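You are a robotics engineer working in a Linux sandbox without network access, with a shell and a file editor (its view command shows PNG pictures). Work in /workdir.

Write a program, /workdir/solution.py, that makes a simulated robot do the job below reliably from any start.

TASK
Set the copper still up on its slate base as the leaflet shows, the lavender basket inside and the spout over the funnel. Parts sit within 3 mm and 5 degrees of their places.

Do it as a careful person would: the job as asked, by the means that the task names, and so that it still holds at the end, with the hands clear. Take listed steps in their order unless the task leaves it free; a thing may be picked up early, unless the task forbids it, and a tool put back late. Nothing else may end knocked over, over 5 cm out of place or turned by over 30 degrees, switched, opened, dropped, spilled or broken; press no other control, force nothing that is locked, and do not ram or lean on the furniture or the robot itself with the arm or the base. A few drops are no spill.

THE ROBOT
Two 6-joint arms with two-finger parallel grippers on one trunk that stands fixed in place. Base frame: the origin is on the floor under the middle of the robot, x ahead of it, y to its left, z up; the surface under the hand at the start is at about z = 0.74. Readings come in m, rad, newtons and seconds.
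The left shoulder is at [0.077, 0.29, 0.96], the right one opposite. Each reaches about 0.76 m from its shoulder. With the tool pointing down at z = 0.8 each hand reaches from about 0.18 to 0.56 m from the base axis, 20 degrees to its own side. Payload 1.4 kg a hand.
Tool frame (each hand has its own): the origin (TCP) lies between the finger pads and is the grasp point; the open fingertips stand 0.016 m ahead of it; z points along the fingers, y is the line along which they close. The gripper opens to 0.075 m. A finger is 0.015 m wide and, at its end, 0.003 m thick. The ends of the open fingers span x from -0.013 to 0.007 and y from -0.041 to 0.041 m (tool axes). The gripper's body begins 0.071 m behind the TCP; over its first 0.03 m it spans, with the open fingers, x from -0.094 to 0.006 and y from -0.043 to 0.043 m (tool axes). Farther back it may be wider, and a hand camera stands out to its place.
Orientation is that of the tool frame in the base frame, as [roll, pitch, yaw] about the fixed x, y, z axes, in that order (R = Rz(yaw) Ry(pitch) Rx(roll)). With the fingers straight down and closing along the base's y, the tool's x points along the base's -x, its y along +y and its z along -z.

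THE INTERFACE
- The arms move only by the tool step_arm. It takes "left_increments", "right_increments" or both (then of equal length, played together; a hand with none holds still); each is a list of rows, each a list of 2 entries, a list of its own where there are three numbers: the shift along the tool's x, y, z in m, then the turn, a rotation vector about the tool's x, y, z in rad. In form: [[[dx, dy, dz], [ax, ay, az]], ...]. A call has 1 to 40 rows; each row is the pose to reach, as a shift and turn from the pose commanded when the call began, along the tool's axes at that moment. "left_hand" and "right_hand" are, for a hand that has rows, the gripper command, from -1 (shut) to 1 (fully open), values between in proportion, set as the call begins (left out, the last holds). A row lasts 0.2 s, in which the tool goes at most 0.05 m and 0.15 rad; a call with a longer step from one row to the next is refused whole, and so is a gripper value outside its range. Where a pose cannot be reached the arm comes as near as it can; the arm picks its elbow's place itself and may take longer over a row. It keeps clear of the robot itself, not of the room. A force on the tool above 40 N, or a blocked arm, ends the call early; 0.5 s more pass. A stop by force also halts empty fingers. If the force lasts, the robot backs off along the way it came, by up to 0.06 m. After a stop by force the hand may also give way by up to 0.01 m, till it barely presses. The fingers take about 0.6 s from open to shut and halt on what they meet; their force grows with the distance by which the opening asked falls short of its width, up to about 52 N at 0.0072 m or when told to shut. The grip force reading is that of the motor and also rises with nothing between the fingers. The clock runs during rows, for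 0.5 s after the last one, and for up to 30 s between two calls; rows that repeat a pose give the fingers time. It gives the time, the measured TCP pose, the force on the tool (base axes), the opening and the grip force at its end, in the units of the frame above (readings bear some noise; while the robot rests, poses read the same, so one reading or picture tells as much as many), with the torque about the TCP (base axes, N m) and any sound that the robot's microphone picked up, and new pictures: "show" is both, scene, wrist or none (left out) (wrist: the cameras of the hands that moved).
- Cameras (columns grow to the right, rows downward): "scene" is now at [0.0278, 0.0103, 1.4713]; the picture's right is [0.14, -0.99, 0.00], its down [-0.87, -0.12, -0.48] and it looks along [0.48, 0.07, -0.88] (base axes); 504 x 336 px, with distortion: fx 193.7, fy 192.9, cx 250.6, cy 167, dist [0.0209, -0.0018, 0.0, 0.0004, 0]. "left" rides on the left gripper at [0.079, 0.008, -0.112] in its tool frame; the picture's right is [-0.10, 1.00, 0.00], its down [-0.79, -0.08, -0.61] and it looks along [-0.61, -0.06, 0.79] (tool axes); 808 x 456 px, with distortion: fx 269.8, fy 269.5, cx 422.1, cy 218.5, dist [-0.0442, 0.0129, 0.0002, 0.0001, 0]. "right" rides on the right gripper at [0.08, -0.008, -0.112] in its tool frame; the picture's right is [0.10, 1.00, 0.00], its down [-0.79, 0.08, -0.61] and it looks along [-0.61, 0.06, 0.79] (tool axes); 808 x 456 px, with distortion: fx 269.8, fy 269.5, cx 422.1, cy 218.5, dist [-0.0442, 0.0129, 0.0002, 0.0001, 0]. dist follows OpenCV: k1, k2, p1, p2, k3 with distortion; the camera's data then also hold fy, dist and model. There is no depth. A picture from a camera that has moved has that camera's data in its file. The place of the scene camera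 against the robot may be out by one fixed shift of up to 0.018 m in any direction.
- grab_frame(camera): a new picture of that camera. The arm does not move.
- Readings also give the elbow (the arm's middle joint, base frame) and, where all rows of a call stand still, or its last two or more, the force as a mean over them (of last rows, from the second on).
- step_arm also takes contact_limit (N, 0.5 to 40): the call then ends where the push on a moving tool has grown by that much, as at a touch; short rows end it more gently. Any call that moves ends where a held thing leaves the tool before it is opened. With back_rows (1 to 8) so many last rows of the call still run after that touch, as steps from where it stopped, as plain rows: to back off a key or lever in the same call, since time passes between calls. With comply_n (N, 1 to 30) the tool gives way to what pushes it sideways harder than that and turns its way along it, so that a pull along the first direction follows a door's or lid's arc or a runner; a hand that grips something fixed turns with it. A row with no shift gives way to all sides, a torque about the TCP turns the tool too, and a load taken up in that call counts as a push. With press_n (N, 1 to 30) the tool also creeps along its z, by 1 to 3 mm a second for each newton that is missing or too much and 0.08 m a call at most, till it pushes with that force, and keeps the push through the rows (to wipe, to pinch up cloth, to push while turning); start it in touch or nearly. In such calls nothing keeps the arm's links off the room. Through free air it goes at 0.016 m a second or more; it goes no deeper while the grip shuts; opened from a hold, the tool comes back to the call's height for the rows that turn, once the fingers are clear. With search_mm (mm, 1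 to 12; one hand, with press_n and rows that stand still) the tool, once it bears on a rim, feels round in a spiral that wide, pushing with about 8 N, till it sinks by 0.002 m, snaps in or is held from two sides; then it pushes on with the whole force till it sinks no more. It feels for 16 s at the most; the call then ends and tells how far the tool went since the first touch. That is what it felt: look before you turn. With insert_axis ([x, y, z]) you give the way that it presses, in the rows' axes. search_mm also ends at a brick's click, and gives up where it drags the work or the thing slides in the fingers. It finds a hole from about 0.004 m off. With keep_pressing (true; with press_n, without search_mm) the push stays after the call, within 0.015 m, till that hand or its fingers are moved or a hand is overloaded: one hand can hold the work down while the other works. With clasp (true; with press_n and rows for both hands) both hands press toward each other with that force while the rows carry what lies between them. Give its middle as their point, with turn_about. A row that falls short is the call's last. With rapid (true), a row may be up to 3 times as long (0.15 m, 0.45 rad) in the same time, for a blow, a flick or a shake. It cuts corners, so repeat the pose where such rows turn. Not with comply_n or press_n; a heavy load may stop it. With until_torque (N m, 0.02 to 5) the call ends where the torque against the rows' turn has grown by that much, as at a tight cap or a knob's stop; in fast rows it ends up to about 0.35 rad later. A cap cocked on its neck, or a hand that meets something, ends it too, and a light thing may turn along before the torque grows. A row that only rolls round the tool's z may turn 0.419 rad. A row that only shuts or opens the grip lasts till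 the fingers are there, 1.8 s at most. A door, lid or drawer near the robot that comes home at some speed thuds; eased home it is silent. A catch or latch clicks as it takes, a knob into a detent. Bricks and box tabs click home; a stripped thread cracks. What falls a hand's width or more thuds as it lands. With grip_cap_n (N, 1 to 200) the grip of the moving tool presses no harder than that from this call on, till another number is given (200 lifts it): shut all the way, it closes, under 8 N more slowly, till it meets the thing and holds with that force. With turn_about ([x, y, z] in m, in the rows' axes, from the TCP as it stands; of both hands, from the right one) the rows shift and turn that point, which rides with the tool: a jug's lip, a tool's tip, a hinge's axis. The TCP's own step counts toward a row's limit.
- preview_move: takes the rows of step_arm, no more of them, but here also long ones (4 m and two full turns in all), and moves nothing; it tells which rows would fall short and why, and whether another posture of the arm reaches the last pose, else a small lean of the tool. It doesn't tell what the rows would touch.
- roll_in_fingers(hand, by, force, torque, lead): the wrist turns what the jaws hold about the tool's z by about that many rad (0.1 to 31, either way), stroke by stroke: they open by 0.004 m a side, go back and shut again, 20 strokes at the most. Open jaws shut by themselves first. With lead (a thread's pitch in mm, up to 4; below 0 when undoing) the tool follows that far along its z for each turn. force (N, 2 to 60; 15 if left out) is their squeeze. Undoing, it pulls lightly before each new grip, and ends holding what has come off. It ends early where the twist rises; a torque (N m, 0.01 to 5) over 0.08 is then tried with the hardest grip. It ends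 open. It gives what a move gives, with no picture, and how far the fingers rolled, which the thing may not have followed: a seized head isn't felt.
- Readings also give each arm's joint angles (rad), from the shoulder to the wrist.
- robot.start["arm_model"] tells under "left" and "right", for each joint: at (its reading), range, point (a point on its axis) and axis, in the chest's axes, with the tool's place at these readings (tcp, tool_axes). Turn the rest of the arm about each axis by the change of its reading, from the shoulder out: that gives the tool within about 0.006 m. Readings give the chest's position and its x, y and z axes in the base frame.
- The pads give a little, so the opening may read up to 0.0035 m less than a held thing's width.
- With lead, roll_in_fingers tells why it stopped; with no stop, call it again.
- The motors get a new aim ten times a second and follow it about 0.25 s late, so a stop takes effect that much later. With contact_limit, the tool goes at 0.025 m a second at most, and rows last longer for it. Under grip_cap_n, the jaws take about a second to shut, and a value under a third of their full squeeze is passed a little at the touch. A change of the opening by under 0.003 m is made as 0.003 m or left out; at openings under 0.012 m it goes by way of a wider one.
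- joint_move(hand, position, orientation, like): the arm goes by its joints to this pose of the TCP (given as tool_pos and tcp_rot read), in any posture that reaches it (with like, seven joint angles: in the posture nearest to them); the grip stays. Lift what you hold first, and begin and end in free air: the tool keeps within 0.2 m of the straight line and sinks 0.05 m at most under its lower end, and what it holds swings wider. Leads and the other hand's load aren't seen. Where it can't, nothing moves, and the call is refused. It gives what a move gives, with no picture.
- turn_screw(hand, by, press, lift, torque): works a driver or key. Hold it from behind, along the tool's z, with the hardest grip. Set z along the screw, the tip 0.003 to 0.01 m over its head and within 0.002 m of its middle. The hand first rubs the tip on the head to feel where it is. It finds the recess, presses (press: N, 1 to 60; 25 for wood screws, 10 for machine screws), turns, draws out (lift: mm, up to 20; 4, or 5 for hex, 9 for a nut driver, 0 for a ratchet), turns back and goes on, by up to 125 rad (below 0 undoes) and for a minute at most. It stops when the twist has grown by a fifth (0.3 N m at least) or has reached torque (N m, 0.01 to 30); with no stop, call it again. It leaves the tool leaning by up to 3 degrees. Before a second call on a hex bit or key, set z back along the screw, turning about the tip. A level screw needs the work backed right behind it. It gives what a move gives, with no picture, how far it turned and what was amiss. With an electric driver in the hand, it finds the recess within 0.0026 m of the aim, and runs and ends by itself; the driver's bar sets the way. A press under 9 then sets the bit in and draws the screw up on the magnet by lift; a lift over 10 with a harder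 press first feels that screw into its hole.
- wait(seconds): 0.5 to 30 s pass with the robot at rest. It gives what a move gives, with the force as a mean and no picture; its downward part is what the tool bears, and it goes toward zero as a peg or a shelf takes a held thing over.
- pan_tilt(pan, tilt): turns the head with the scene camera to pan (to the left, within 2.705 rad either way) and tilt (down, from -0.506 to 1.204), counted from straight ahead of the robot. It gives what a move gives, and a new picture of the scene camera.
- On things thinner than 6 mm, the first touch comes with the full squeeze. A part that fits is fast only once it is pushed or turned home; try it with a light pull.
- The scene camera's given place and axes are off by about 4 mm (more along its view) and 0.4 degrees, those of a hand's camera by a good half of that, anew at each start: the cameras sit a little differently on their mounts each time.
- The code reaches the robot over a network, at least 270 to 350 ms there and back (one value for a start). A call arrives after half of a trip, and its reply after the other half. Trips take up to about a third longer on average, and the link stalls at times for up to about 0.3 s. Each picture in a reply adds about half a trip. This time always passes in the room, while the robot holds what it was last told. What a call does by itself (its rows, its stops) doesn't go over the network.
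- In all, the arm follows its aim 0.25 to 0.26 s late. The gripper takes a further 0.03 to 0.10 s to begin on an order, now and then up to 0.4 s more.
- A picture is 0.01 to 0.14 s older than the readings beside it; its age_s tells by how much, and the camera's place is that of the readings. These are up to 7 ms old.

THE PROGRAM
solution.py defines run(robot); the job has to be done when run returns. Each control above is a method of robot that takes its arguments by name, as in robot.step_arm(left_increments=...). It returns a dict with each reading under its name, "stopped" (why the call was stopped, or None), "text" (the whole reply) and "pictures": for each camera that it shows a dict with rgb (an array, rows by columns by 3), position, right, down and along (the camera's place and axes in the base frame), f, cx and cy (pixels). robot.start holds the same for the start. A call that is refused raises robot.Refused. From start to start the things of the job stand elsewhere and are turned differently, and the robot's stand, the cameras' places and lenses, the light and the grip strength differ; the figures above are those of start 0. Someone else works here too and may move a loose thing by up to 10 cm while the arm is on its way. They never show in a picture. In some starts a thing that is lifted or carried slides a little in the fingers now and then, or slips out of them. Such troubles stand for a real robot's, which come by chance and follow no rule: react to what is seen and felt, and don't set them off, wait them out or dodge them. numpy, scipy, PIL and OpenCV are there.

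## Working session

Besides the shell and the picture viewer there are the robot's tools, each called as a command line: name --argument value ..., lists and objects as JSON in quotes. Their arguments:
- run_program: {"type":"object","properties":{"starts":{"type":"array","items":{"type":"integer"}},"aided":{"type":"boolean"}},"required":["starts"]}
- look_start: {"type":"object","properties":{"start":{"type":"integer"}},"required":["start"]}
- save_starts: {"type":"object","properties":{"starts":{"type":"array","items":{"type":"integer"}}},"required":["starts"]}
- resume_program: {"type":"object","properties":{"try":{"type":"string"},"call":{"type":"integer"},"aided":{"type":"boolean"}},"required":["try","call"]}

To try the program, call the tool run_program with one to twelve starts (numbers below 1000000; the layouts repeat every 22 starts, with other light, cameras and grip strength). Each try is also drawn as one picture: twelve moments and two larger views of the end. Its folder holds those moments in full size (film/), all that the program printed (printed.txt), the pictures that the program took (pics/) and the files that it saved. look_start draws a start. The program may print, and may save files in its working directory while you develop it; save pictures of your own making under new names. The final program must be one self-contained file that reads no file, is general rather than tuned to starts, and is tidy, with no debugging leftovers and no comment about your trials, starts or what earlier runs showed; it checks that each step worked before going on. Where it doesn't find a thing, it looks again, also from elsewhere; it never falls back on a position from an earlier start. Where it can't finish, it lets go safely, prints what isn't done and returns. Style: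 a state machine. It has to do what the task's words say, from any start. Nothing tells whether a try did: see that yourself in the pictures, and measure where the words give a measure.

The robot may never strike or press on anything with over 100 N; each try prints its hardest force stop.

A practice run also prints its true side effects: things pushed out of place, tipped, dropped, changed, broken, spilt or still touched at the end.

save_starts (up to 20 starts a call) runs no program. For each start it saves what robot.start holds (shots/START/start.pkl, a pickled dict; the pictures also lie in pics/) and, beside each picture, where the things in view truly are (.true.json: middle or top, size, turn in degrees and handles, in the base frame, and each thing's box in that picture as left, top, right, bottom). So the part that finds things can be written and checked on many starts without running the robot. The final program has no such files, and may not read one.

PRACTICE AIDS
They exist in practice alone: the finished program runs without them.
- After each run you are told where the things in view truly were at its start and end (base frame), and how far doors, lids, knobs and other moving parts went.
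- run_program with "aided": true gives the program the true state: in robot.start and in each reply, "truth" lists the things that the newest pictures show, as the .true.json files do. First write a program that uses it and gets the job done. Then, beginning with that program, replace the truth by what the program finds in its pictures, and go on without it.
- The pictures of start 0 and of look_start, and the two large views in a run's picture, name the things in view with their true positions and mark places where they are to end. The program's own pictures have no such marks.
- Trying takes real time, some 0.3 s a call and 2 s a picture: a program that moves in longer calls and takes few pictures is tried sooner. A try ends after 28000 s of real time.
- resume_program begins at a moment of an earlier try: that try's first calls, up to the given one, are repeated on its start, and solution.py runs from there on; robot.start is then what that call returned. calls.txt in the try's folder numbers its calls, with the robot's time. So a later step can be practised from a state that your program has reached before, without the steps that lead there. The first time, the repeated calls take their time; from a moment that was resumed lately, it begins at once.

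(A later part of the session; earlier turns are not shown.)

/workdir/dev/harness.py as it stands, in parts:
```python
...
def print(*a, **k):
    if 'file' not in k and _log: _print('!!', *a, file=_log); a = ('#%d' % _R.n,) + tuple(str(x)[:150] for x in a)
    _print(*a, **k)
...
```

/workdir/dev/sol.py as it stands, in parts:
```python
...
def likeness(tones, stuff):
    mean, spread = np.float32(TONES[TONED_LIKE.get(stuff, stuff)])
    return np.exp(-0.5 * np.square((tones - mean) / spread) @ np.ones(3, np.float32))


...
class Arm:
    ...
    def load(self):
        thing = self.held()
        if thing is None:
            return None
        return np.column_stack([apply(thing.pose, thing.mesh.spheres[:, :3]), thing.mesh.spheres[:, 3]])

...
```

```bash
cd /workdir && cat src/65_plan.py; cat tmp/sp1.py; cat dev/tools.py
```

```text
# ---------------------------------------------------------------- grasps and moves

SPINS = np.arange(0, 360, 15) * DEG
FINGERTIP = np.array([-1.5, 0, 14.8]) * MM
FULL_GAP = 75 * MM
STANDOFF = 38 * MM
GRASP = np.dtype([("tool", float, (4, 4)), ("point", float, 3), ("width", float), ("gap", float), ("cost", float),
                  ("kind", int)])
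Move = collections.namedtuple("Move", "cost hand grasp goal onto")


def back(distance):
    return shift(z=-distance)


def band(frames, width, depths, tilts, cost=0.0, square=0, rooms=(9, 5)):
    """Grasps across a width (mm), closing along the y of each frame; the tips pass its origin by a depth.

    They lean from its z by the tilts (degrees); those that lean by `square` are the surest.
    """
    rows = []
    for depth, tilt, room in itertools.product(depths, tilts, rooms):
        row = np.zeros(len(frames), GRASP)
        row["tool"] = frames @ pose(rot_y(np.pi - tilt * DEG)) @ shift(*depth * MM * Z - FINGERTIP)
        row["point"], row["width"], row["gap"] = frames[:, :3, 3], width * MM, min((width + 2 * room) * MM, FULL_GAP)
        row["cost"] = cost + ((abs(tilt) - square) / 30) ** 2 + (max(depths) - depth) / 2
        rows.append(row)
    return rows


def around(z, width, depths, cost=0.0, most=100, **options):
    return band(shift(z=z * MM) @ pose(rot_z(SPINS)), width, depths, range(-most, most + 1, 10), cost, **options)


def hoop(radius, z):
    return [row for side in (1, -1) for row in band(
        pose(rot_z(SPINS)) @ pose(rot_z(side * np.pi / 2), (radius * MM, 0, z * MM)), 4.1, (10,), range(-40, 41, 10))]


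def along_pipe():
    slope, rows = np.arctan2(19.1, 133), []
    for x, half in itertools.product((42, 62, 88, 114), (0, SPINS[1] / 2)):
        frames = pose(rot_y(np.pi / 2 + slope), (x * MM, 0, (25 - (x - 7) * np.tan(slope)) * MM)) @ pose(rot_z(SPINS + half))
        rows += band(frames, 12, (9, 6.5, 4), (-115, -90, -65, 65, 90, 115), ((x - 62) / 40) ** 2, 90, (9, 5, 3))
    for x, z in ((0, 2.5), (140, -22.5)):
        rows += band(shift(x * MM, 0, z * MM) @ pose(rot_z(SPINS)), 20.6, (6,), range(-140, 141, 20), 14, 90)
    return rows


def along_thermometer():
    return [row for z, width, cost in ((45, 11.8, 0), (54, 11.8, 2), (20, 18.4, 4))
            for row in around(z, width, (5, 3.5), cost, 140, square=60, rooms=(9, 5, 3))]


def around_pot():
    """Grasps of the neck; those that hide the spout from the hand's camera cost more."""
    rows = around(79, 23, (10, 6))
    for row in rows:
        eyes = (row["tool"] @ MOUNT["left"])[:, :2, 3]
        row["cost"] += 7 * (unit(eyes)[:, 0] < -0.3)
    return rows


BANDS = {"burner": lambda: around(17, 49.8, (4.5, 3)), "wide stand": lambda: hoop(48.15, 53.5),
         "boiler": lambda: around(70, 57.6, (6, 4.5, 3)), "basket": lambda: around(50.5, 13.8, (7, 5)),
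         "dome": lambda: around(73.5, 23, (7.5, 5)), "flask": lambda: around(23, 44, (8, 6)) + around(49, 23, (5,), 1),
         "funnel": lambda: around(29.5, 40.4, (7, 5)), "tall stand": lambda: hoop(38.15, 83.5),
         "pot": around_pot, "pipe": along_pipe, "thermometer": along_thermometer}


def tightness(clearance, usual, least):
    return np.where(clearance > least, np.square(usual / np.maximum(clearance, least)), np.inf)


@functools.cache
def grasps(name):
    """A table of grasps with a column for each spin. Those of one kind differ only in depth and opening."""
    table = np.array(BANDS[name]())
    tools, distance = table["tool"].reshape(-1, 4, 4), MESHES[name].distance
    fingers, radii = finger_points(table["gap"].ravel())
    near = np.min([(distance(apply(tools @ back(d), fingers)) - radii).min(1) for d in (0, 8 * MM, 16 * MM)], 0)
    far = (distance(apply(tools, HAND_SPHERES[:, :3])) - HAND_SPHERES[:, 3]).min(1)
    table["cost"] += (tightness(near, 3.5 * MM, 1.2 * MM) + tightness(far, 6 * MM, 2 * MM)).reshape(table.shape)
    places = np.column_stack([tools[:, :3, :3].reshape(-1, 9), table["point"].reshape(-1, 3)]).round(3) + 0.0
    table["kind"] = np.unique(places, axis=0, return_inverse=True)[1].reshape(table.shape)
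    return table[np.isfinite(table["cost"]).any(1)]


def alike_spins(name):
    """Which spins of a grasp are the same by the part's symmetry."""
    period = 1 if name in ROUND else len(SPINS) // 4 if "stand" in name else len(SPINS)
    return np.subtract.outer(np.arange(len(SPINS)), np.arange(len(SPINS))) % period == 0


def above_table(tools, gaps):
    fingers, radii = finger_points(gaps, FINGER_SPHERES[::4])
    return (((apply(tools, fingers)[..., 2] - radii).min(-1) > TABLE_Z)
            & ((apply(tools, HAND_SPHERES[:, :3])[..., 2] - HAND_SPHERES[:, 3]).min(-1) > TABLE_Z))


class Planner:
    """Chooses hand and grasp. Where one grasp can't serve both ends, the part goes by the table or the other hand."""

    STOPOVER_COST = 8.0
    BRUSH = 2 * MM  # by which a finger may, for want of a better grasp, give way to what stands beside a part

    def __init__(self, world, room):
        self.world, self.room = world, room
        self.random = np.random.default_rng(0)
        self.mishaps = {hand: [] for hand in HANDS}

    def strain(self, hand, tools):
        """The cost of reaching tool poses, with the ways to them and up from them, and of earlier mishaps there."""
        stops = (tools, tools @ back(STANDOFF), shift(z=50 * MM) @ tools)
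        margin = np.min([self.world.arms[hand].solve(M)[1] for M in stops], 0)
        cost = np.where(margin > 0.05, np.square(np.maximum(0.3 - margin, 0) / 0.12), np.inf)
        for M in self.mishaps[hand]:
            cost += 8 * np.exp(-np.square((tools - M)[..., :3, :] / (0.7, 0.7, 0.7, 0.04)).sum((-1, -2)))
        return cost

    def rate(self, hand, name, M, table):
        """For each grasp of a table, the cost of holding the part so at the pose M."""
        tools = M @ table["tool"]
        cost = np.where(np.isfinite(table["cost"]) & above_table(tools, table["gap"]), self.strain(hand, tools), np.inf)
        cost += 6 * behind_deck((tools @ back(STANDOFF) @ MOUNT[hand])[..., :3, 3], tools[..., :3, 3])
        least = np.full(cost.shape + (3,), np.inf)
        for rise, retreat in ((0, 0), (0, 15 * MM), (0, STANDOFF), (25 * MM, 0), (50 * MM, 0)):
            left = np.isfinite(cost) & (least[..., 1] > -self.BRUSH) & (least[..., 2] > 0)
            if left.any():
                stops = shift(z=rise) @ tools[left] @ back(retreat)
                least[left] = np.minimum(least[left], self.room.clearances(hand, stops, table["gap"][left], [name]))
        brushing = np.where(least[..., 1] > -self.BRUSH, 24 - 8 * np.minimum(least[..., 1] / MM, 1), np.inf)
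        return (cost + tightness(least[..., 0] + 2 * MM, 4 * MM, 2.5 * MM) + tightness(least[..., 2], 12 * MM, 2 * MM)
                + np.minimum(tightness(least[..., 1], 4 * MM, 0.5 * MM), brushing))

    def direct(self, hand, name, seat, pick, put):
        table, solve = grasps(name), self.world.arms[hand].solve
        q0, q1 = (solve(M @ table["tool"])[0] for M in (self.world.things[name].pose, seat))
        cost = (table["cost"] + pick)[:, :, None] + put[:, None] + np.where(alike_spins(name), 0, np.inf)
        cost += 0.3 * np.abs(q0[:, :, None] - q1[:, None])[..., 3:].sum(-1)
        kind, i, j = np.unravel_index(cost.argmin(), cost.shape)
        return Move(cost[kind, i, j], hand, table[kind, i], seat @ pose(rot_z(SPINS[j] - SPINS[i])), "seat")

    @contextlib.contextmanager
    def built_up_to(self, step):
        """Imagines the parts before a step of the leaflet in their seats."""
        things = self.world.things
        loose = {name: things[name].pose for name in list(SEATS)[:list(SEATS).index(step)]}
        for name in loose:
            things[name].pose = things["base"].pose @ SEATS[name].pose
        try:
            yield
        finally:
            for name, M in loose.items():
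                things[name].pose = M

    def time_to_fetch(self, name):
        """The step before which a part has to be brought out, as the still would be in the way later; or None."""
        def cost(step):
            """The mean of the three best grasps at a step; a missing one counts as a poor one."""
            with self.built_up_to(step), self.room.arms_parked():
                costs = np.min([table["cost"] + self.rate(hand, name, M, table) for hand in HANDS], 0).ravel()
            return np.r_[np.minimum(costs[cheapest(costs, 3, table["kind"].ravel())], 40), 20, 20, 20][:3].mean() + 20 * np.isinf(costs).all()

        table, M = grasps(name), self.world.things[name].pose
        steps, at_its_turn = list(SEATS)[:list(SEATS).index(name)], cost(name)
        if at_its_turn < self.STOPOVER_COST or not steps:
            return None
        costs = np.array([cost(step) for step in steps])
        return steps[np.flatnonzero(costs <= costs.min() + 1)[-1]] if costs.min() < at_its_turn - self.STOPOVER_COST else None

    def choose(self, name, seat, ways, giver=None):
        """The best next move of a part onto its seat, the table or into the air; or None."""
        hands = [hand for hand in HANDS if hand != giver]
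        table, M = grasps(name), self.world.things[name].pose
        with self.room.arms_parked(hands):
            picks = {hand: self.rate(hand, name, M, table) for hand in hands}
        with self.built_up_to(name), self.room.arms_parked():
            puts = {hand: self.rate(hand, name, seat, table) for hand in HANDS}
        moves = [self.direct(hand, name, seat, picks[hand], puts[hand]) for hand in hands if "seat" in ways]
        if all(move.cost > 2 * self.STOPOVER_COST for move in moves):
            firsts = {hand: (table["cost"] + picks[hand]).ravel() for hand in hands}
            seconds = {hand: (table["cost"] + np.where(alike_spins(name), puts[hand][:, None], np.inf).min(-1)).ravel()
                       for hand in HANDS}
            handed_on = {hand: np.minimum(cost, table["cost"].ravel() + 3 * self.STOPOVER_COST) for hand, cost in seconds.items()}
            for onto, poses, costs in self.stopovers(name):
                if onto in ways and len(poses):
                    rest = handed_on if (name, onto) == ("pipe", "table") else seconds
                    with self.room.arms_parked():
                        moves += self.by_way_of(name, onto, poses, costs, firsts, rest)
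        return min((move for move in moves if np.isfinite(move.cost)), key=lambda move: move.cost, default=None)

    def stopovers(self, name):
        """Sets of poses, each alike but for place and yaw, in which a part can wait for a new grasp; with costs."""
        mesh, random = MESHES[name], self.random
        rests = [("table", roll, TABLE_Z) for roll in resting_rolls(name)[:2 if name in ("pipe", "funnel") else 1]]
        if name == "pipe":
            rests += [("table", 72 * DEG, TABLE_Z), ("table", -72 * DEG, TABLE_Z)]
            rests += itertools.product(["air"], np.array([0, 30, -30, 60, -60]) * DEG, (0.85, 0.94))
        for onto, roll, height in rests:
            x, y, yaw = random.uniform((0.2, -0.4, 0), (0.58, 0.5, 2 * np.pi), (3000 if onto == "table" else 600, 3)).T
            poses = pose(rot_z(yaw), np.column_stack([x, y, 0 * x])) @ lying(mesh, rot_x(roll), height)
            points = apply(poses, mesh.spheres[::3, :3])
            free = self.room.distances(points, 0, [name]).min(1)
            if onto == "table":
                free = np.minimum(free, (points[..., :2] - (self.room.near_edge, self.room.right_edge)).min((1, 2)))
            cost = tightness(free, 35 * MM, 15 * MM)
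            chosen = cheapest(cost + random.uniform(0, 6, len(cost)), 400)
            yield onto, poses[chosen], cost[chosen]

    def by_way_of(self, name, onto, poses, costs, firsts, seconds):
        """Moves to the best of some stopover poses, each with the cost of the whole way to the seat."""
        table, moves = grasps(name).ravel(), []
        level = above_table(poses[0] @ table["tool"], table["gap"])
        for giver, taker in itertools.product(firsts, seconds):
            a, b = (cheapest(np.where(level, cost, np.inf), 70, table["kind"]) for cost in (firsts[giver], seconds[taker]))
            if not len(a) or not len(b) or (onto == "air" and giver == taker):
                continue
            first = costs[:, None] + firsts[giver][a] + self.strain(giver, poses[:, None] @ table["tool"][a])
            second = seconds[taker][b] + self.strain(taker, poses[:, None] @ table["tool"][b])
            crowding = hands_crowding(table[a], table[b]) if onto == "air" else np.zeros((len(a), len(b)))
            second = (np.float32(second)[:, None] + np.float32(crowding)).min(-1)
            k, i = np.unravel_index(cheapest((first + second).ravel(), 120), first.shape)
            if not len(k):
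                continue
            first = costs[k] + firsts[giver][a[i]] + self.rate(giver, name, poses[k], table[a[i]])
            for n in cheapest(first + second[k, i], 5, k):
                M, grasp, parked = poses[k[n]], table[a[i[n]]], dict(self.room.bodies)
                if onto == "air":
                    self.room.set_arm(giver, M @ grasp["tool"], grasp["gap"])
                with self.built_up_to(name):
                    rest = (seconds[taker][b] + self.rate(taker, name, M, table[b])).min()
                self.room.bodies = parked
                moves.append(Move(first[n] + rest + self.STOPOVER_COST, giver, grasp, M, onto))
        return moves

    def outlet(self, hand, name, grasp, goal, onto):
        """Where a held part can go with the grasp as it now is: its goal, a like seat, else the table; or None."""
        options = [] if goal is None else [(onto, goal[None], 0.0)]
        if onto == "seat":
            options.append((onto, goal @ pose(rot_z(SPINS[alike_spins(name)[0]])), 3.0))
        for way, poses, costs in itertools.chain(options, (entry for entry in self.stopovers(name) if entry[0] == "table")):
            costs = costs + self.rate(hand, name, poses, np.repeat(grasp[None], len(poses)))
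            if np.isfinite(costs).any():
                return Move(costs.min(), hand, grasp, poses[costs.argmin()], way)
        return None

    def lookout(self, hand, places, weights, gap, load, earlier):
        """The worth of a hand's best free view of some weighted places, away from earlier views; and the tool's pose."""
        yaw, pitch, roll, distance = self.random.uniform((-2.2, -0.2, -1.9, 0.08), (2.2, 1.1, 1.9, 0.3), (1500, 4)).T
        targets = places[self.random.choice(len(places), len(yaw), p=weights / weights.sum())]
        tools = pose(pointing_down(yaw, pitch, roll), targets) @ pose(p=-distance[:, None] * Z)
        tools = np.concatenate([tools[self.world.arms[hand].solve(tools)[1] > 0.15], PARK[hand][None]])
        cameras = tools @ MOUNT[hand]
        worth = sharpness(cameras, places) * weights
        worth /= 1 + tightness(self.room.clearances(hand, tools, gap, load=load, rough=True).min(1), 20 * MM, 30 * MM)[:, None]
        for view in earlier:
            worth *= 1 - np.exp(-np.square((cameras[:, :3, 3] - view.eye) / 0.12).sum(1, keepdims=True))
        best = np.argsort(-worth.sum(1))[:20]
        worth = [worth[k] @ in_sight(cameras[k, :3, 3], places, self.world.obstacles()) for k in best]
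        return max(worth), tools[best[np.argmax(worth)]]


def sharpness(cameras, places):
    """From 0 to 1: how well hand cameras at poses show each of some places."""
    x, y, z = np.moveaxis(apply(inverse(cameras), places), -1, 0)
    framed = (np.abs(x) < 1.3 * z) & (np.abs(y) < 0.72 * z) & ((y < -0.12 * z) | (np.abs(x) > 0.7 * z))
    return framed * np.minimum(0.2 ** 2 / (x * x + y * y + z * z), 1)


def cheapest(costs, count, kinds=None):
    """The indices of the lowest finite costs, only one of each kind."""
    order = np.argsort(costs, kind="stable")
    if kinds is not None:
        order = order[np.sort(np.unique(kinds[order], return_index=True)[1])]
    return order[np.isfinite(costs[order])][:count]


def hands_crowding(firsts, seconds):
    """The cost of two hands holding one part at once, for each pair of grasps."""
    def spheres(table):
        fingers, radii = finger_points(table["gap"], FINGER_SPHERES[::6])
        solid = np.vstack([HAND_SPHERES[:32:2], HAND_SPHERES[32:], (*-HAND, 50 * MM)])
        return np.concatenate([apply(table["tool"], fingers), apply(table["tool"], solid[:, :3])], 1), np.r_[radii, solid[:, 3]]

    (a, radii), (b, _) = spheres(firsts), spheres(seconds)
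    gaps = [(cdist(b.reshape(-1, 3), one) - radii).min(1).reshape(b.shape[:2]) - radii for one in a]
    return tightness(np.min(gaps, -1), 25 * MM, 10 * MM)


# ---------------------------------------------------------------- the leaflet

def on_base(ring, height, yaw=0):
    return pose(rot_z(yaw * DEG), (ring * MM, 0, height * MM))


Seat = collections.namedtuple("Seat", "pose support depth cover")
SEATS = {  # in the leaflet's order: the pose on the base, what carries the part, how deep it enters, and what goes over it
    "burner": Seat(on_base(WIDE_RING, 18), "base", 8 * MM, "wide stand"),
    "wide stand": Seat(on_base(WIDE_RING, 18, 45), "base", 8 * MM, "boiler"),
    "boiler": Seat(on_base(WIDE_RING, 70), "wide stand", 8 * MM, "basket"),
    "basket": Seat(on_base(WIDE_RING, 113.3), "boiler", 34 * MM, "dome"),
    "dome": Seat(on_base(WIDE_RING, 132), "boiler", 16 * MM, "pipe"),
    "flask": Seat(on_base(SMALL_RING, 18), "base", 8 * MM, "funnel"),
    "funnel": Seat(on_base(SMALL_RING, 59.6), "flask", 14.4 * MM, "pot"),
    "tall stand": Seat(on_base(MIDDLE_RING, 18, 45), "base", 8 * MM, "pot"),
    "pot": Seat(on_base(MIDDLE_RING, 100), "tall stand", 8 * MM, "pipe"),
    "pipe": Seat(on_base(WIDE_RING, 215), "dome", 13 * MM, "thermometer"),
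    "thermometer": Seat(on_base(WIDE_RING, 241), "pipe", 14 * MM, None)}
from tools import *
D=[]
for f in sorted(glob.glob('runs/0(1[89]|2)*'.replace('(1[89]|2)','[12]')+'/obs*.pkl')):
    if int(f[5:8])<18: continue
    o=pickle.load(open(f,'rb')); P=o['after'][2]
    if 'pot' not in o['truth'] or P['pot'][0] is None or o['truth']['pot']['tilt']>3 or P['pot'][0][2,3]<.8 and not P['pot'][1]: continue
    w,v=obs(f.split('/')[1],int(f[-8:-4])); t=w.things['pot']
    if t.holder not in (None,v.hand): continue
    if t.holder:
        w.arms[v.hand].payload=((6,MASS['pot'],apply(t.pose,t.mesh.mass_centre)),); v.update()
    M=w.in_room(t,v); M=M@pose(rot_z(wrap(o['truth']['pot']['yaw']*DEG-heading(M[:3,0]))))
    if w.support([v],'pot',M)[0]<.6: continue
    spins=np.arange(-30,30.1,.75); F=[]; 
    ol=w.outline(v,'pot',M); n=(~ol.round).sum()
    if n<15: continue
    for s in spins:
        ol=w.outline(v,'pot',M@pose(rot_z(s*DEG))); ol.only(~ol.round)
        if not len(ol): F.append(None); continue
        off,con=v.edges_across(ol.uv,ol.normal,2)
        F.append(dict(d=v.distance_to_edge(ol.uv,ol.normal),t={k:v.tones(ol.uv+k*ol.normal) for k in (-1.5,2)},off=off,con=con,rim=ol.rim))
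    ray=unit(apply(M,(.06,0,.02))-v.eye); D.append(dict(f=f,n=n,side=abs(ray@M[:3,1]),dist=np.linalg.norm(apply(M,(.06,0,.02))-v.eye),F=F,est=wrap(heading(w.in_room(t,v)[:3,0])-heading(M[:3,0]))/DEG))
pickle.dump(D,open('tmp/spout.pkl','wb')); print(len(D))
import sys; sys.path.insert(0,'/workdir/dev')
from sol import *
import pickle, json, time, glob, os
np.set_printoptions(precision=2,suppress=True,linewidth=190)
_restore0=World.restore
World.restore=lambda s,snap,*a: _restore0(s,snap if len(snap)==4 else (*snap,{}))
def bare(w):
    v,c,p,_=w.snapshot(); n=len(w.first_covariance); return v,c[:n,:n],p,{}
def virt(view,tgt,half=0.06,n=400):
    z=np.array(tgt)-view.eye; d=np.linalg.norm(z); z/=d; x=unit(np.cross(z,Z)); y=np.cross(z,x)
    f=n/2/half*d; R=np.c_[x,y,z]
    u,w=np.meshgrid(np.arange(n)-n/2+.5,np.arange(n)-n/2+.5)
    uv=view.project(view.eye+np.stack([u/f,w/f,np.ones_like(u)],-1)@R.T)[0].astype(np.float32)
    im=cv2.remap(view.rgb,uv,None,cv2.INTER_CUBIC)
    def proj(P):
        Q=(P-view.eye)@R; return Q[:,:2]/Q[:,2:]*f+n/2-.5
    return im,proj
def crop(view,items,tgt,half=.06,n=400,gam=.75,dots=True,spacing=2.):
    im,proj=virt(view,tgt,half,n); im=np.ascontiguousarray(((im/255.)**gam*255).astype(np.uint8))
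    for k,(mesh,M) in enumerate(items if dots else []):
        o=Outline(view,mesh,M,[b for j,b in enumerate(items) if j!=k],spacing,masked=False)
        for (a,b),s in zip(proj(o.points),o.rim):
            if abs(a)<5000 and abs(b)<5000: cv2.circle(im,(int(a*16),int(b*16)),13,(0,255,0) if s else (0,160,255),-1,cv2.LINE_AA,4)
    return im
def overlay(view,world,k=1,gam=.8):
    im=cv2.resize(((view.rgb/255.)**gam*255).astype(np.uint8),None,fx=k,fy=k,interpolation=cv2.INTER_CUBIC)
    os_=[world.outline(view,n) for n,t in world.things.items() if t.pose is not None and (t.holder is None or t.holder==view.hand or t.holder in world.tools)]+finger_outlines(view)
    for o in os_:
        for (a,b),s in zip((o.uv+.5)*k-.5,o.rim): cv2.circle(im,(int(a*16),int(b*16)),11,(0,255,0) if s else (0,160,255),-1,cv2.LINE_AA,4)
    return im
def sheet(ims,cols,path='/workdir/tmp/a.png'):
    ims=list(ims); h=max(i.shape[0] for i in ims); w=max(i.shape[1] for i in ims)
    ims=[np.pad(i,((0,h-i.shape[0]),(0,w-i.shape[1]),(0,0))) for i in ims]; ims+=[np.zeros_like(ims[0])]*(-len(ims)%cols)
    cv2.imwrite(path,np.vstack([np.hstack(ims[i:i+cols]) for i in range(0,len(ims),cols)])[...,::-1])
def up(x,y,yaw=0,z=.74): return pose(rot_z(yaw*DEG),(x,y,z))
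def cal(w,sd=False):
    for h,a in w.arms.items():
        v=a.values; s=np.sqrt(np.diag(w.covariance)[w.arm_slot[h]]); k=np.r_[[1/DEG]*10,[1000]*3,[1/DEG]*3,[1000]*3,[1/DEG]*3]
        print(h[0],*[(v*k)[a:b] for a,b in((0,6),(6,10),(10,13),(13,16),(16,19),(19,22))])
        if sd: print('   sd',s*k)
NAMES={'slate still base':'base','spirit burner':'burner','wide iron stand':'wide stand','copper boiler':'boiler','lavender basket':'basket','onion dome':'dome','small glass flask':'flask','enamel funnel':'funnel','tall iron stand':'tall stand','cooling pot':'pot','swan neck pipe':'pipe','thermometer':'thermometer','drilled oak block':'block','leaflet':'leaflet','label feeder':'feeder'}
SETS={int(p.split('start')[1].split('/')[0]):p for p in glob.glob('/workdir/runs/00[78]_start*/survey.pkl')}
def truth(n):
    T={}
    for f in glob.glob(f'/workdir/shots/{n if n<40 else n%22}/pics/*.true.json'):
        d=json.load(open(f))
        for t in (d if isinstance(d,list) else d.get('things',d.get('truth'))):
            if t['name'] in NAMES: T.setdefault(NAMES[t['name']],t)
    return T
def true_pose(name,t):
    c=np.array(t['centre']); yaw=t['yaw']
    if 'stand' in name: yaw+=45
    if name=='pot': c=c-0.017*rot_z(yaw*DEG)[:,0]
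    return up(c[0],c[1],yaw)
def survey(n,w):
    S=pickle.load(open(SETS[n],'rb'))
    return [w.admit(View(w.arms[s['h']],s['r']['pictures'][s['h']],solve_joints(s['h'],tool_pose(s['r'],s['h']))[0],s['r'][s['h']+'_finger_gap']),w.views) for s in S]
def fitted(n,path='/workdir/tmp/fits.pkl'):
    w=World(); V=survey(n,w); snap,play=pickle.load(open(path,'rb'))[n]; w.restore(snap)
    for v,p in zip(V,play): v.play[:]=p; v.update()
    return w,V
def bestviews(V,p,k=3):
    p=np.array(p,float); ok=[v for v in V if v.sees(p+np.array([[0,0,0],[.03,0,0],[-.03,0,0],[0,.03,0],[0,-.03,0]]))[1].all()]
    return sorted(ok,key=lambda v:np.linalg.norm(v.eye-p))[:k]

def found(n):
    w=World(); V=survey(n,w); snap,plays=pickle.load(open(f'/workdir/tmp/found{n}.pkl','rb')); w.restore(snap,V,plays); return w,V
def alltruth(n):
    T=truth(n)
    if n in SETS:
        for s in pickle.load(open(SETS[n],'rb')):
            for t in s['r'].get('truth',[]):
                if t['name'] in NAMES: T.setdefault(NAMES[t['name']],t)
    return T

def camera_pose(picture):
    u, _, v = np.linalg.svd(np.column_stack([picture["right"], picture["down"], picture["along"]]))
    return pose(u @ v, picture["position"])
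def obs(run,n,when='after'):
    """world and view of a logged observation"""
    run=run_dir(run)
    o=pickle.load(open(f'{run}/obs{n:04d}.pkl','rb')); w=World(); w.restore(o[when]); w.tools=dict(o['tools']); h=o['hand']
    pic=dict(o['pic'],rgb=cv2.imdecode(o['pic']['rgb'],1))
    v=View(w.arms[h],pic,o['q'] if 'q' in o else solve_joints(h,camera_pose(pic)@inverse(MOUNT[h]))[0],o['gap'])
    w.admit(v)
    if when=='after': v.play[:]=o['play']; v.update()
    w.tools[h]=v.tool; v.o=o
    return w,v
def items(w,v): return [(t.mesh,w.in_room(t,v)) for t in w.things.values() if t.pose is not None]
def rel_truth(T,B=None):
    """true poses (about mesh.centre) in the base's frame: name -> (centre, yaw, tilt)"""
    b=B or T['base']; M=up(*b['centre'][:2],b['yaw'])
    return {k:(apply(inverse(M),np.array(t['centre']))*1e3,(t['yaw']-b['yaw']+180)%360-180,t['tilt']) for k,t in T.items()}
def history(run,names,lo=0,hi=9999,flip=None):
    run=run_dir(run); B=None
    for f in sorted(glob.glob(run+'/obs*.pkl')):
        n=int(f[-8:-4]); o=pickle.load(open(f,'rb')); B=o['truth'].get('base',B)
        if not lo<=n<=hi or B is None: continue
        T=rel_truth(o['truth'],B); w=World(); w.restore(o['after']); P=o['after'][2]; h=o['hand']
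        w.tools=dict(o['tools']); t=P[o['name']] if o['name'] in P else (None,None)
        w.arms[h].payload=((6,MASS[o['name']],apply(t[0],MESHES[o['name']].mass_centre)),) if t[1]==h else ()
        w.tools[h]=w.arms[h].frames(o['q'],o['play'])[-1]; s=''
        for k in names or [o['name']]:
            if k in T and P[k][0] is not None:
                M=inverse(P['base'][0])@w.in_room(w.things[k]); c=apply(M,MESHES[k].centre)*1e3
                yaw=heading(M[:3,0])/DEG-(45 if 'stand' in k else 0); per=90 if 'stand' in k else 360
                s+=' | %s%s true %s yaw %.0f tilt %d err %s'%(k[:5],'*' if P[k][1] else '',T[k][0].round(1),T[k][1],T[k][2],(c-T[k][0]).round(1))+('' if k in ROUND else ' %.1f'%((yaw-T[k][1]+per/2)%per-per/2))
        if s: print(n,h[0],s)
def run_dir(run): return glob.glob(f'/workdir/runs/{run}*')[0] if not os.path.isdir(f'/workdir/runs/{run}') else f'/workdir/runs/{run}'
def run_views(run,w,count=16):
    """the survey views of a run, from its pics folder"""
    V=[]
    for f in sorted(glob.glob(run_dir(run)+'/pics/*.png')):
        h=f[:-4].split('_')[-1]
        if h in HANDS and not os.path.basename(f).startswith('000'):
            pic=json.load(open(f[:-4]+'.json')); pic['rgb']=cv2.imread(f)[...,::-1].copy()
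            V.append(w.admit(View(w.arms[h],pic,solve_joints(h,camera_pose(pic)@inverse(MOUNT[h]))[0],0.0749),V))
            if len(V)==count: break
    return V

def scatter(x,y,c=None,title='',size=(400,400),lim=None):
    import cv2, numpy as np
    im=np.full((size[1],size[0],3),255,np.uint8); x,y=np.asarray(x,float),np.asarray(y,float)
    (x0,x1),(y0,y1)=lim or ((x.min(),x.max()),(y.min(),y.max()))
    U=lambda a:(35+(a-x0)/(x1-x0+1e-12)*(size[0]-45)); V=lambda a:(size[1]-20-(a-y0)/(y1-y0+1e-12)*(size[1]-35))
    for lo,hi,k in ((x0,x1,0),(y0,y1,1)):
        st=10**np.floor(np.log10((hi-lo)/3)); st*=[1,2,5,10][np.searchsorted([8,16,40],(hi-lo)/st)]
        for t in np.arange(np.ceil(lo/st),hi/st+1e-9)*st:
            if k==0: cv2.line(im,(int(U(t)),0),(int(U(t)),size[1]-20),(225,)*3); cv2.putText(im,'%g'%round(t,6),(int(U(t))-12,size[1]-6),0,.35,(0,0,0))
            else: cv2.line(im,(35,int(V(t))),(size[0],int(V(t))),(225,)*3); cv2.putText(im,'%g'%round(t,6),(0,int(V(t))+3),0,.35,(0,0,0))
    c=np.zeros(len(x)) if c is None else np.asarray(c,float)
    col=cv2.applyColorMap(((c-c.min())/(np.ptp(c)+1e-12)*255).astype(np.uint8)[:,None],cv2.COLORMAP_JET)[:,0]
    for a,b,k in zip(U(x),V(y),col): cv2.circle(im,(int(a),int(b)),2,k.tolist(),-1)
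    cv2.putText(im,title,(40,12),0,.45,(0,0,0)); return im
```

```bash
cd /workdir && cat > tmp/sp2.py <<'EOF'
from tools import *
D=pickle.load(open('tmp/spout.pkl','rb')); spins=np.arange(-30,30.1,.75)
def old(f): return (1/(1+(f['d']/1.5)**2)-.4).sum()+(likeness(f['t'][-1.5],'brass')-.2).sum()
def m1(f): return (1/(1+(f['d']/1.5)**2)-.4).sum()+(likeness(f['t'][-1.5],'brass')-likeness(f['t'][2],'brass')).sum()
def m2(f): return (likeness(f['t'][-1.5],'brass')-likeness(f['t'][2],'brass')).sum()
def edge(f,s=0.8): return (np.minimum(f['con'],.25)/.25*np.exp(-.5*(f['off']/s)**2)).max(1)
def m3(f): return (edge(f)-.3).sum()
def m4(f): return (edge(f)-.3).sum()+(likeness(f['t'][-1.5],'brass')-likeness(f['t'][2],'brass')).sum()
def m5(f): return (edge(f)*(1-likeness(f['t'][2],'brass'))-.2).sum()+(likeness(f['t'][-1.5],'brass')-.2).sum()
def m6(f):
    a,b=f['t'][-1.5],f['t'][2]
    return (edge(f)-.3).sum()+(np.clip((b[:,2]-a[:,2])/.3,-1,1)).sum()
def m7(f):
    a,b=f['t'][-1.5],f['t'][2]
    return (np.clip((b[:,2]-a[:,2])/.3,-1,1)).sum()
side=np.array([d['side'] for d in D]); n=np.array([d['n'] for d in D]); est=np.array([d['est'] for d in D])
print('est',np.percentile(np.abs(est),[50,75,90,100]))
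R={}
for m in (old,m1,m2,m3,m4,m5,m6,m7):
    S=np.array([[m(f) if f is not None else 0 for f in d['F']] for d in D]); b=spins[S.argmax(1)]; b=np.where(S.max(1)>3,b,np.nan); R[m.__name__]=b
    print(m.__name__,*['%s n%d nan%d %s'%(lab,k.sum(),np.isnan(b[k]).sum(),np.nanpercentile(np.abs(b[k]),[50,75,90,100])) for lab,k in (('head',side<.4),('mid',(side>=.4)&(side<.7)),('side',side>=.7))])
for k in np.argsort(side):
    d=D[k]
    if max(abs(R[m][k]) for m in R)>2.4: print(d['f'][5:-4],d['n'],'%.2f %.2f est %.1f'%(d['side'],d['dist'],d['est']),*['%5.1f'%R[m][k] for m in R])
EOF
./py tmp/sp2.py
```

```text
est [ 0.78  1.46  2.26 14.84]
old head n37 nan0 [0.75 0.75 2.25 2.25] mid n29 nan0 [0.75 1.5  2.25 3.  ] side n39 nan0 [ 2.25  4.5   7.8  30.  ]
m1 head n37 nan0 [0.75 0.75 2.25 3.  ] mid n29 nan0 [0.75 1.5  1.65 3.  ] side n39 nan0 [ 1.5   3.75  7.65 30.  ]
m2 head n37 nan0 [0.75 1.5  3.   7.5 ] mid n29 nan1 [0.75 1.5  2.25 3.  ] side n39 nan0 [ 1.5   3.75  6.75 12.  ]
m3 head n37 nan0 [0.75 1.5  2.25 3.75] mid n29 nan2 [1.5  1.88 3.   6.  ] side n39 nan1 [ 2.25  3.75  9.75 16.5 ]
m4 head n37 nan0 [0.75 0.75 1.5  3.  ] mid n29 nan0 [0.75 1.5  2.25 3.  ] side n39 nan0 [ 1.5   3.38  7.35 16.5 ]
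m5 head n37 nan0 [0.75 0.75 1.5  3.  ] mid n29 nan1 [0.75 1.5  1.73 3.  ] side n39 nan0 [ 2.25  3.75  6.75 15.  ]
m6 head n37 nan0 [0.75 1.5  2.55 3.  ] mid n29 nan0 [0.75 1.5  1.5  3.  ] side n39 nan0 [ 1.5   3.    6.75 30.  ]
m7 head n37 nan0 [0.75 2.25 3.   9.75] mid n29 nan0 [0.75 1.5  1.65 3.  ] side n39 nan0 [2.25 3.   6.75 9.  ]
021_start7/obs0210 25 0.08 0.23 est 0.1   2.2   2.2   2.2   1.5   1.5   1.5   0.0   9.8
021_start12/obs0140 32 0.15 0.15 est -1.0   0.0   0.0   5.2   0.8   0.8   0.8   0.8   5.2
021_start5/obs0141 22 0.17 0.25 est 0.3   0.0   0.0   6.0   0.0   0.0   3.0   3.0   3.0
021_start5/obs0135 32 0.18 0.14 est 1.0   1.5   1.5  -0.8   0.8   1.5   1.5   3.0   3.0
021_start10/obs0160 23 0.19 0.26 est 0.5   0.8   0.8   3.0   0.8   0.8   0.8   3.0   2.2
021_start10/obs0152 35 0.24 0.15 est 0.2   0.0   0.0   3.0   0.8   0.8   0.8   3.0   2.2
021_start10/obs0169 16 0.32 0.34 est 0.9   2.2   3.0   3.0   3.0   3.0   3.0   2.2   4.5
023_start62/obs0190 41 0.32 0.13 est -2.5  -1.5  -1.5  -7.5  -2.2  -2.2  -2.2  -0.8  -0.8
021_start20/obs0310 35 0.39 0.20 est 0.0   2.2   2.2   1.5   3.8   1.5   1.5   0.8   0.0
023_start55/obs0157 30 0.42 0.23 est 1.3   0.0   0.0   0.0  -4.5   0.8   0.8   0.8   0.0
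021_start12/obs0174 25 0.43 0.22 est 0.3   0.8   1.5   1.5   3.0   1.5   1.5  -1.5  -1.5
021_start20/obs0157 22 0.51 0.29 est 1.1   1.5   1.5   3.0   0.8   0.8   0.8   0.8   0.0
023_start62/obs0182 49 0.52 0.09 est -3.3  -2.2  -2.2   nan  -6.0   1.5   nan  -0.8  -0.8
023_start47/obs0147 61 0.64 0.12 est 1.4   2.2   2.2   2.2   0.8   2.2   2.2   3.0   3.0
023_start52/obs0213 34 0.70 0.21 est 1.4   3.0   3.0   3.0   3.0   3.0   3.0   1.5   1.5
023_start55/obs0149 46 0.71 0.17 est 2.6   2.2   2.2   2.2   3.0   2.2   2.2   2.2   1.5
023_start45/obs0221 35 0.77 0.22 est -1.8  -1.5  -1.5  -1.5   0.0  -1.5  -1.5  -1.5  -3.0
023_start48/obs0214 15 0.78 0.37 est 0.6   0.8   0.8   0.8   0.8   0.8   0.8   0.8   3.0
023_start48/obs0183 18 0.82 0.40 est 0.9   5.2   0.8   3.8   3.8   3.8   4.5   2.2   2.2
021_start18/obs0210 30 0.82 0.22 est 6.6  -2.2  -2.2  -2.2  -1.5  -1.5  -3.0  -1.5  -2.2
023_start48/obs0175 28 0.84 0.27 est 1.8   3.0   3.0   1.5   2.2   2.2   2.2   0.8   0.8
023_start48/obs0169 46 0.85 0.16 est 1.9   3.8   3.8   3.8   3.0   3.0   3.8   1.5   1.5
023_start50/obs0230 41 0.87 0.20 est 14.8   6.8   6.8   6.8   6.8   6.8   6.8   6.8   6.8
023_start45/obs0173 40 0.87 0.21 est -1.8  -3.8  -3.8  -3.8  -3.0  -3.0  -3.0  -2.2  -2.2
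023_start62/obs0191 38 0.88 0.20 est -2.5  -3.0  -3.0  -3.0  -3.8  -3.8  -3.8  -3.8  -3.8
023_start52/obs0146 37 0.89 0.21 est 2.0   3.0   3.0   2.2   0.0   0.8   0.8   0.0   0.0
021_start16/obs0229 30 0.90 0.20 est 6.8  -3.8  -3.8  -3.0  -2.2  -3.0  -3.0  -3.0  -3.0
023_start62/obs0246 40 0.92 0.20 est -3.5  -7.5  -7.5  -8.2  -3.0  -3.0  -3.0  -3.0  -9.0
021_start14/obs0144 25 0.93 0.30 est -0.1   2.2   2.2  -0.8 -13.5 -13.5 -13.5   2.2  -0.8
023_start50/obs0234 37 0.93 0.22 est 1.2  16.5   8.2   6.8   4.5   6.8   6.8   6.8   6.8
023_start52/obs0207 40 0.94 0.20 est 0.4   6.0   6.0   6.0   3.0   3.0   3.0   3.0   3.0
023_start50/obs0264 38 0.94 0.21 est 1.0  30.0  30.0  11.2  16.5  16.5  15.0  30.0   3.0
021_start14/obs0143 21 0.94 0.36 est -0.1   3.8   0.8   0.0   1.5   1.5   2.2   1.5   0.8
023_start52/obs0209 33 0.94 0.25 est 1.5   5.2   5.2   6.0   9.8   4.5   4.5   4.5   6.0
023_start48/obs0176 36 0.94 0.23 est 1.7   0.0   0.0   0.0   3.0   3.0   3.0   3.0   3.0
021_start14/obs0196 43 0.97 0.19 est 0.4   5.2   5.2   4.5   6.8   6.8   6.8   5.2   5.2
023_start46/obs0195 36 0.97 0.22 est 0.1 -10.5 -10.5  -5.2  -8.2  -9.8  -5.2  -8.2  -9.0
023_start50/obs0238 26 0.99 0.22 est 0.9  -0.8  -0.8  -1.5  -9.8  -3.0  -3.0  -3.0  -3.0
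023_start48/obs0181 23 1.00 0.40 est 0.9  -9.0  -9.0 -12.0 -10.5 -10.5 -10.5 -11.2  -7.5
```

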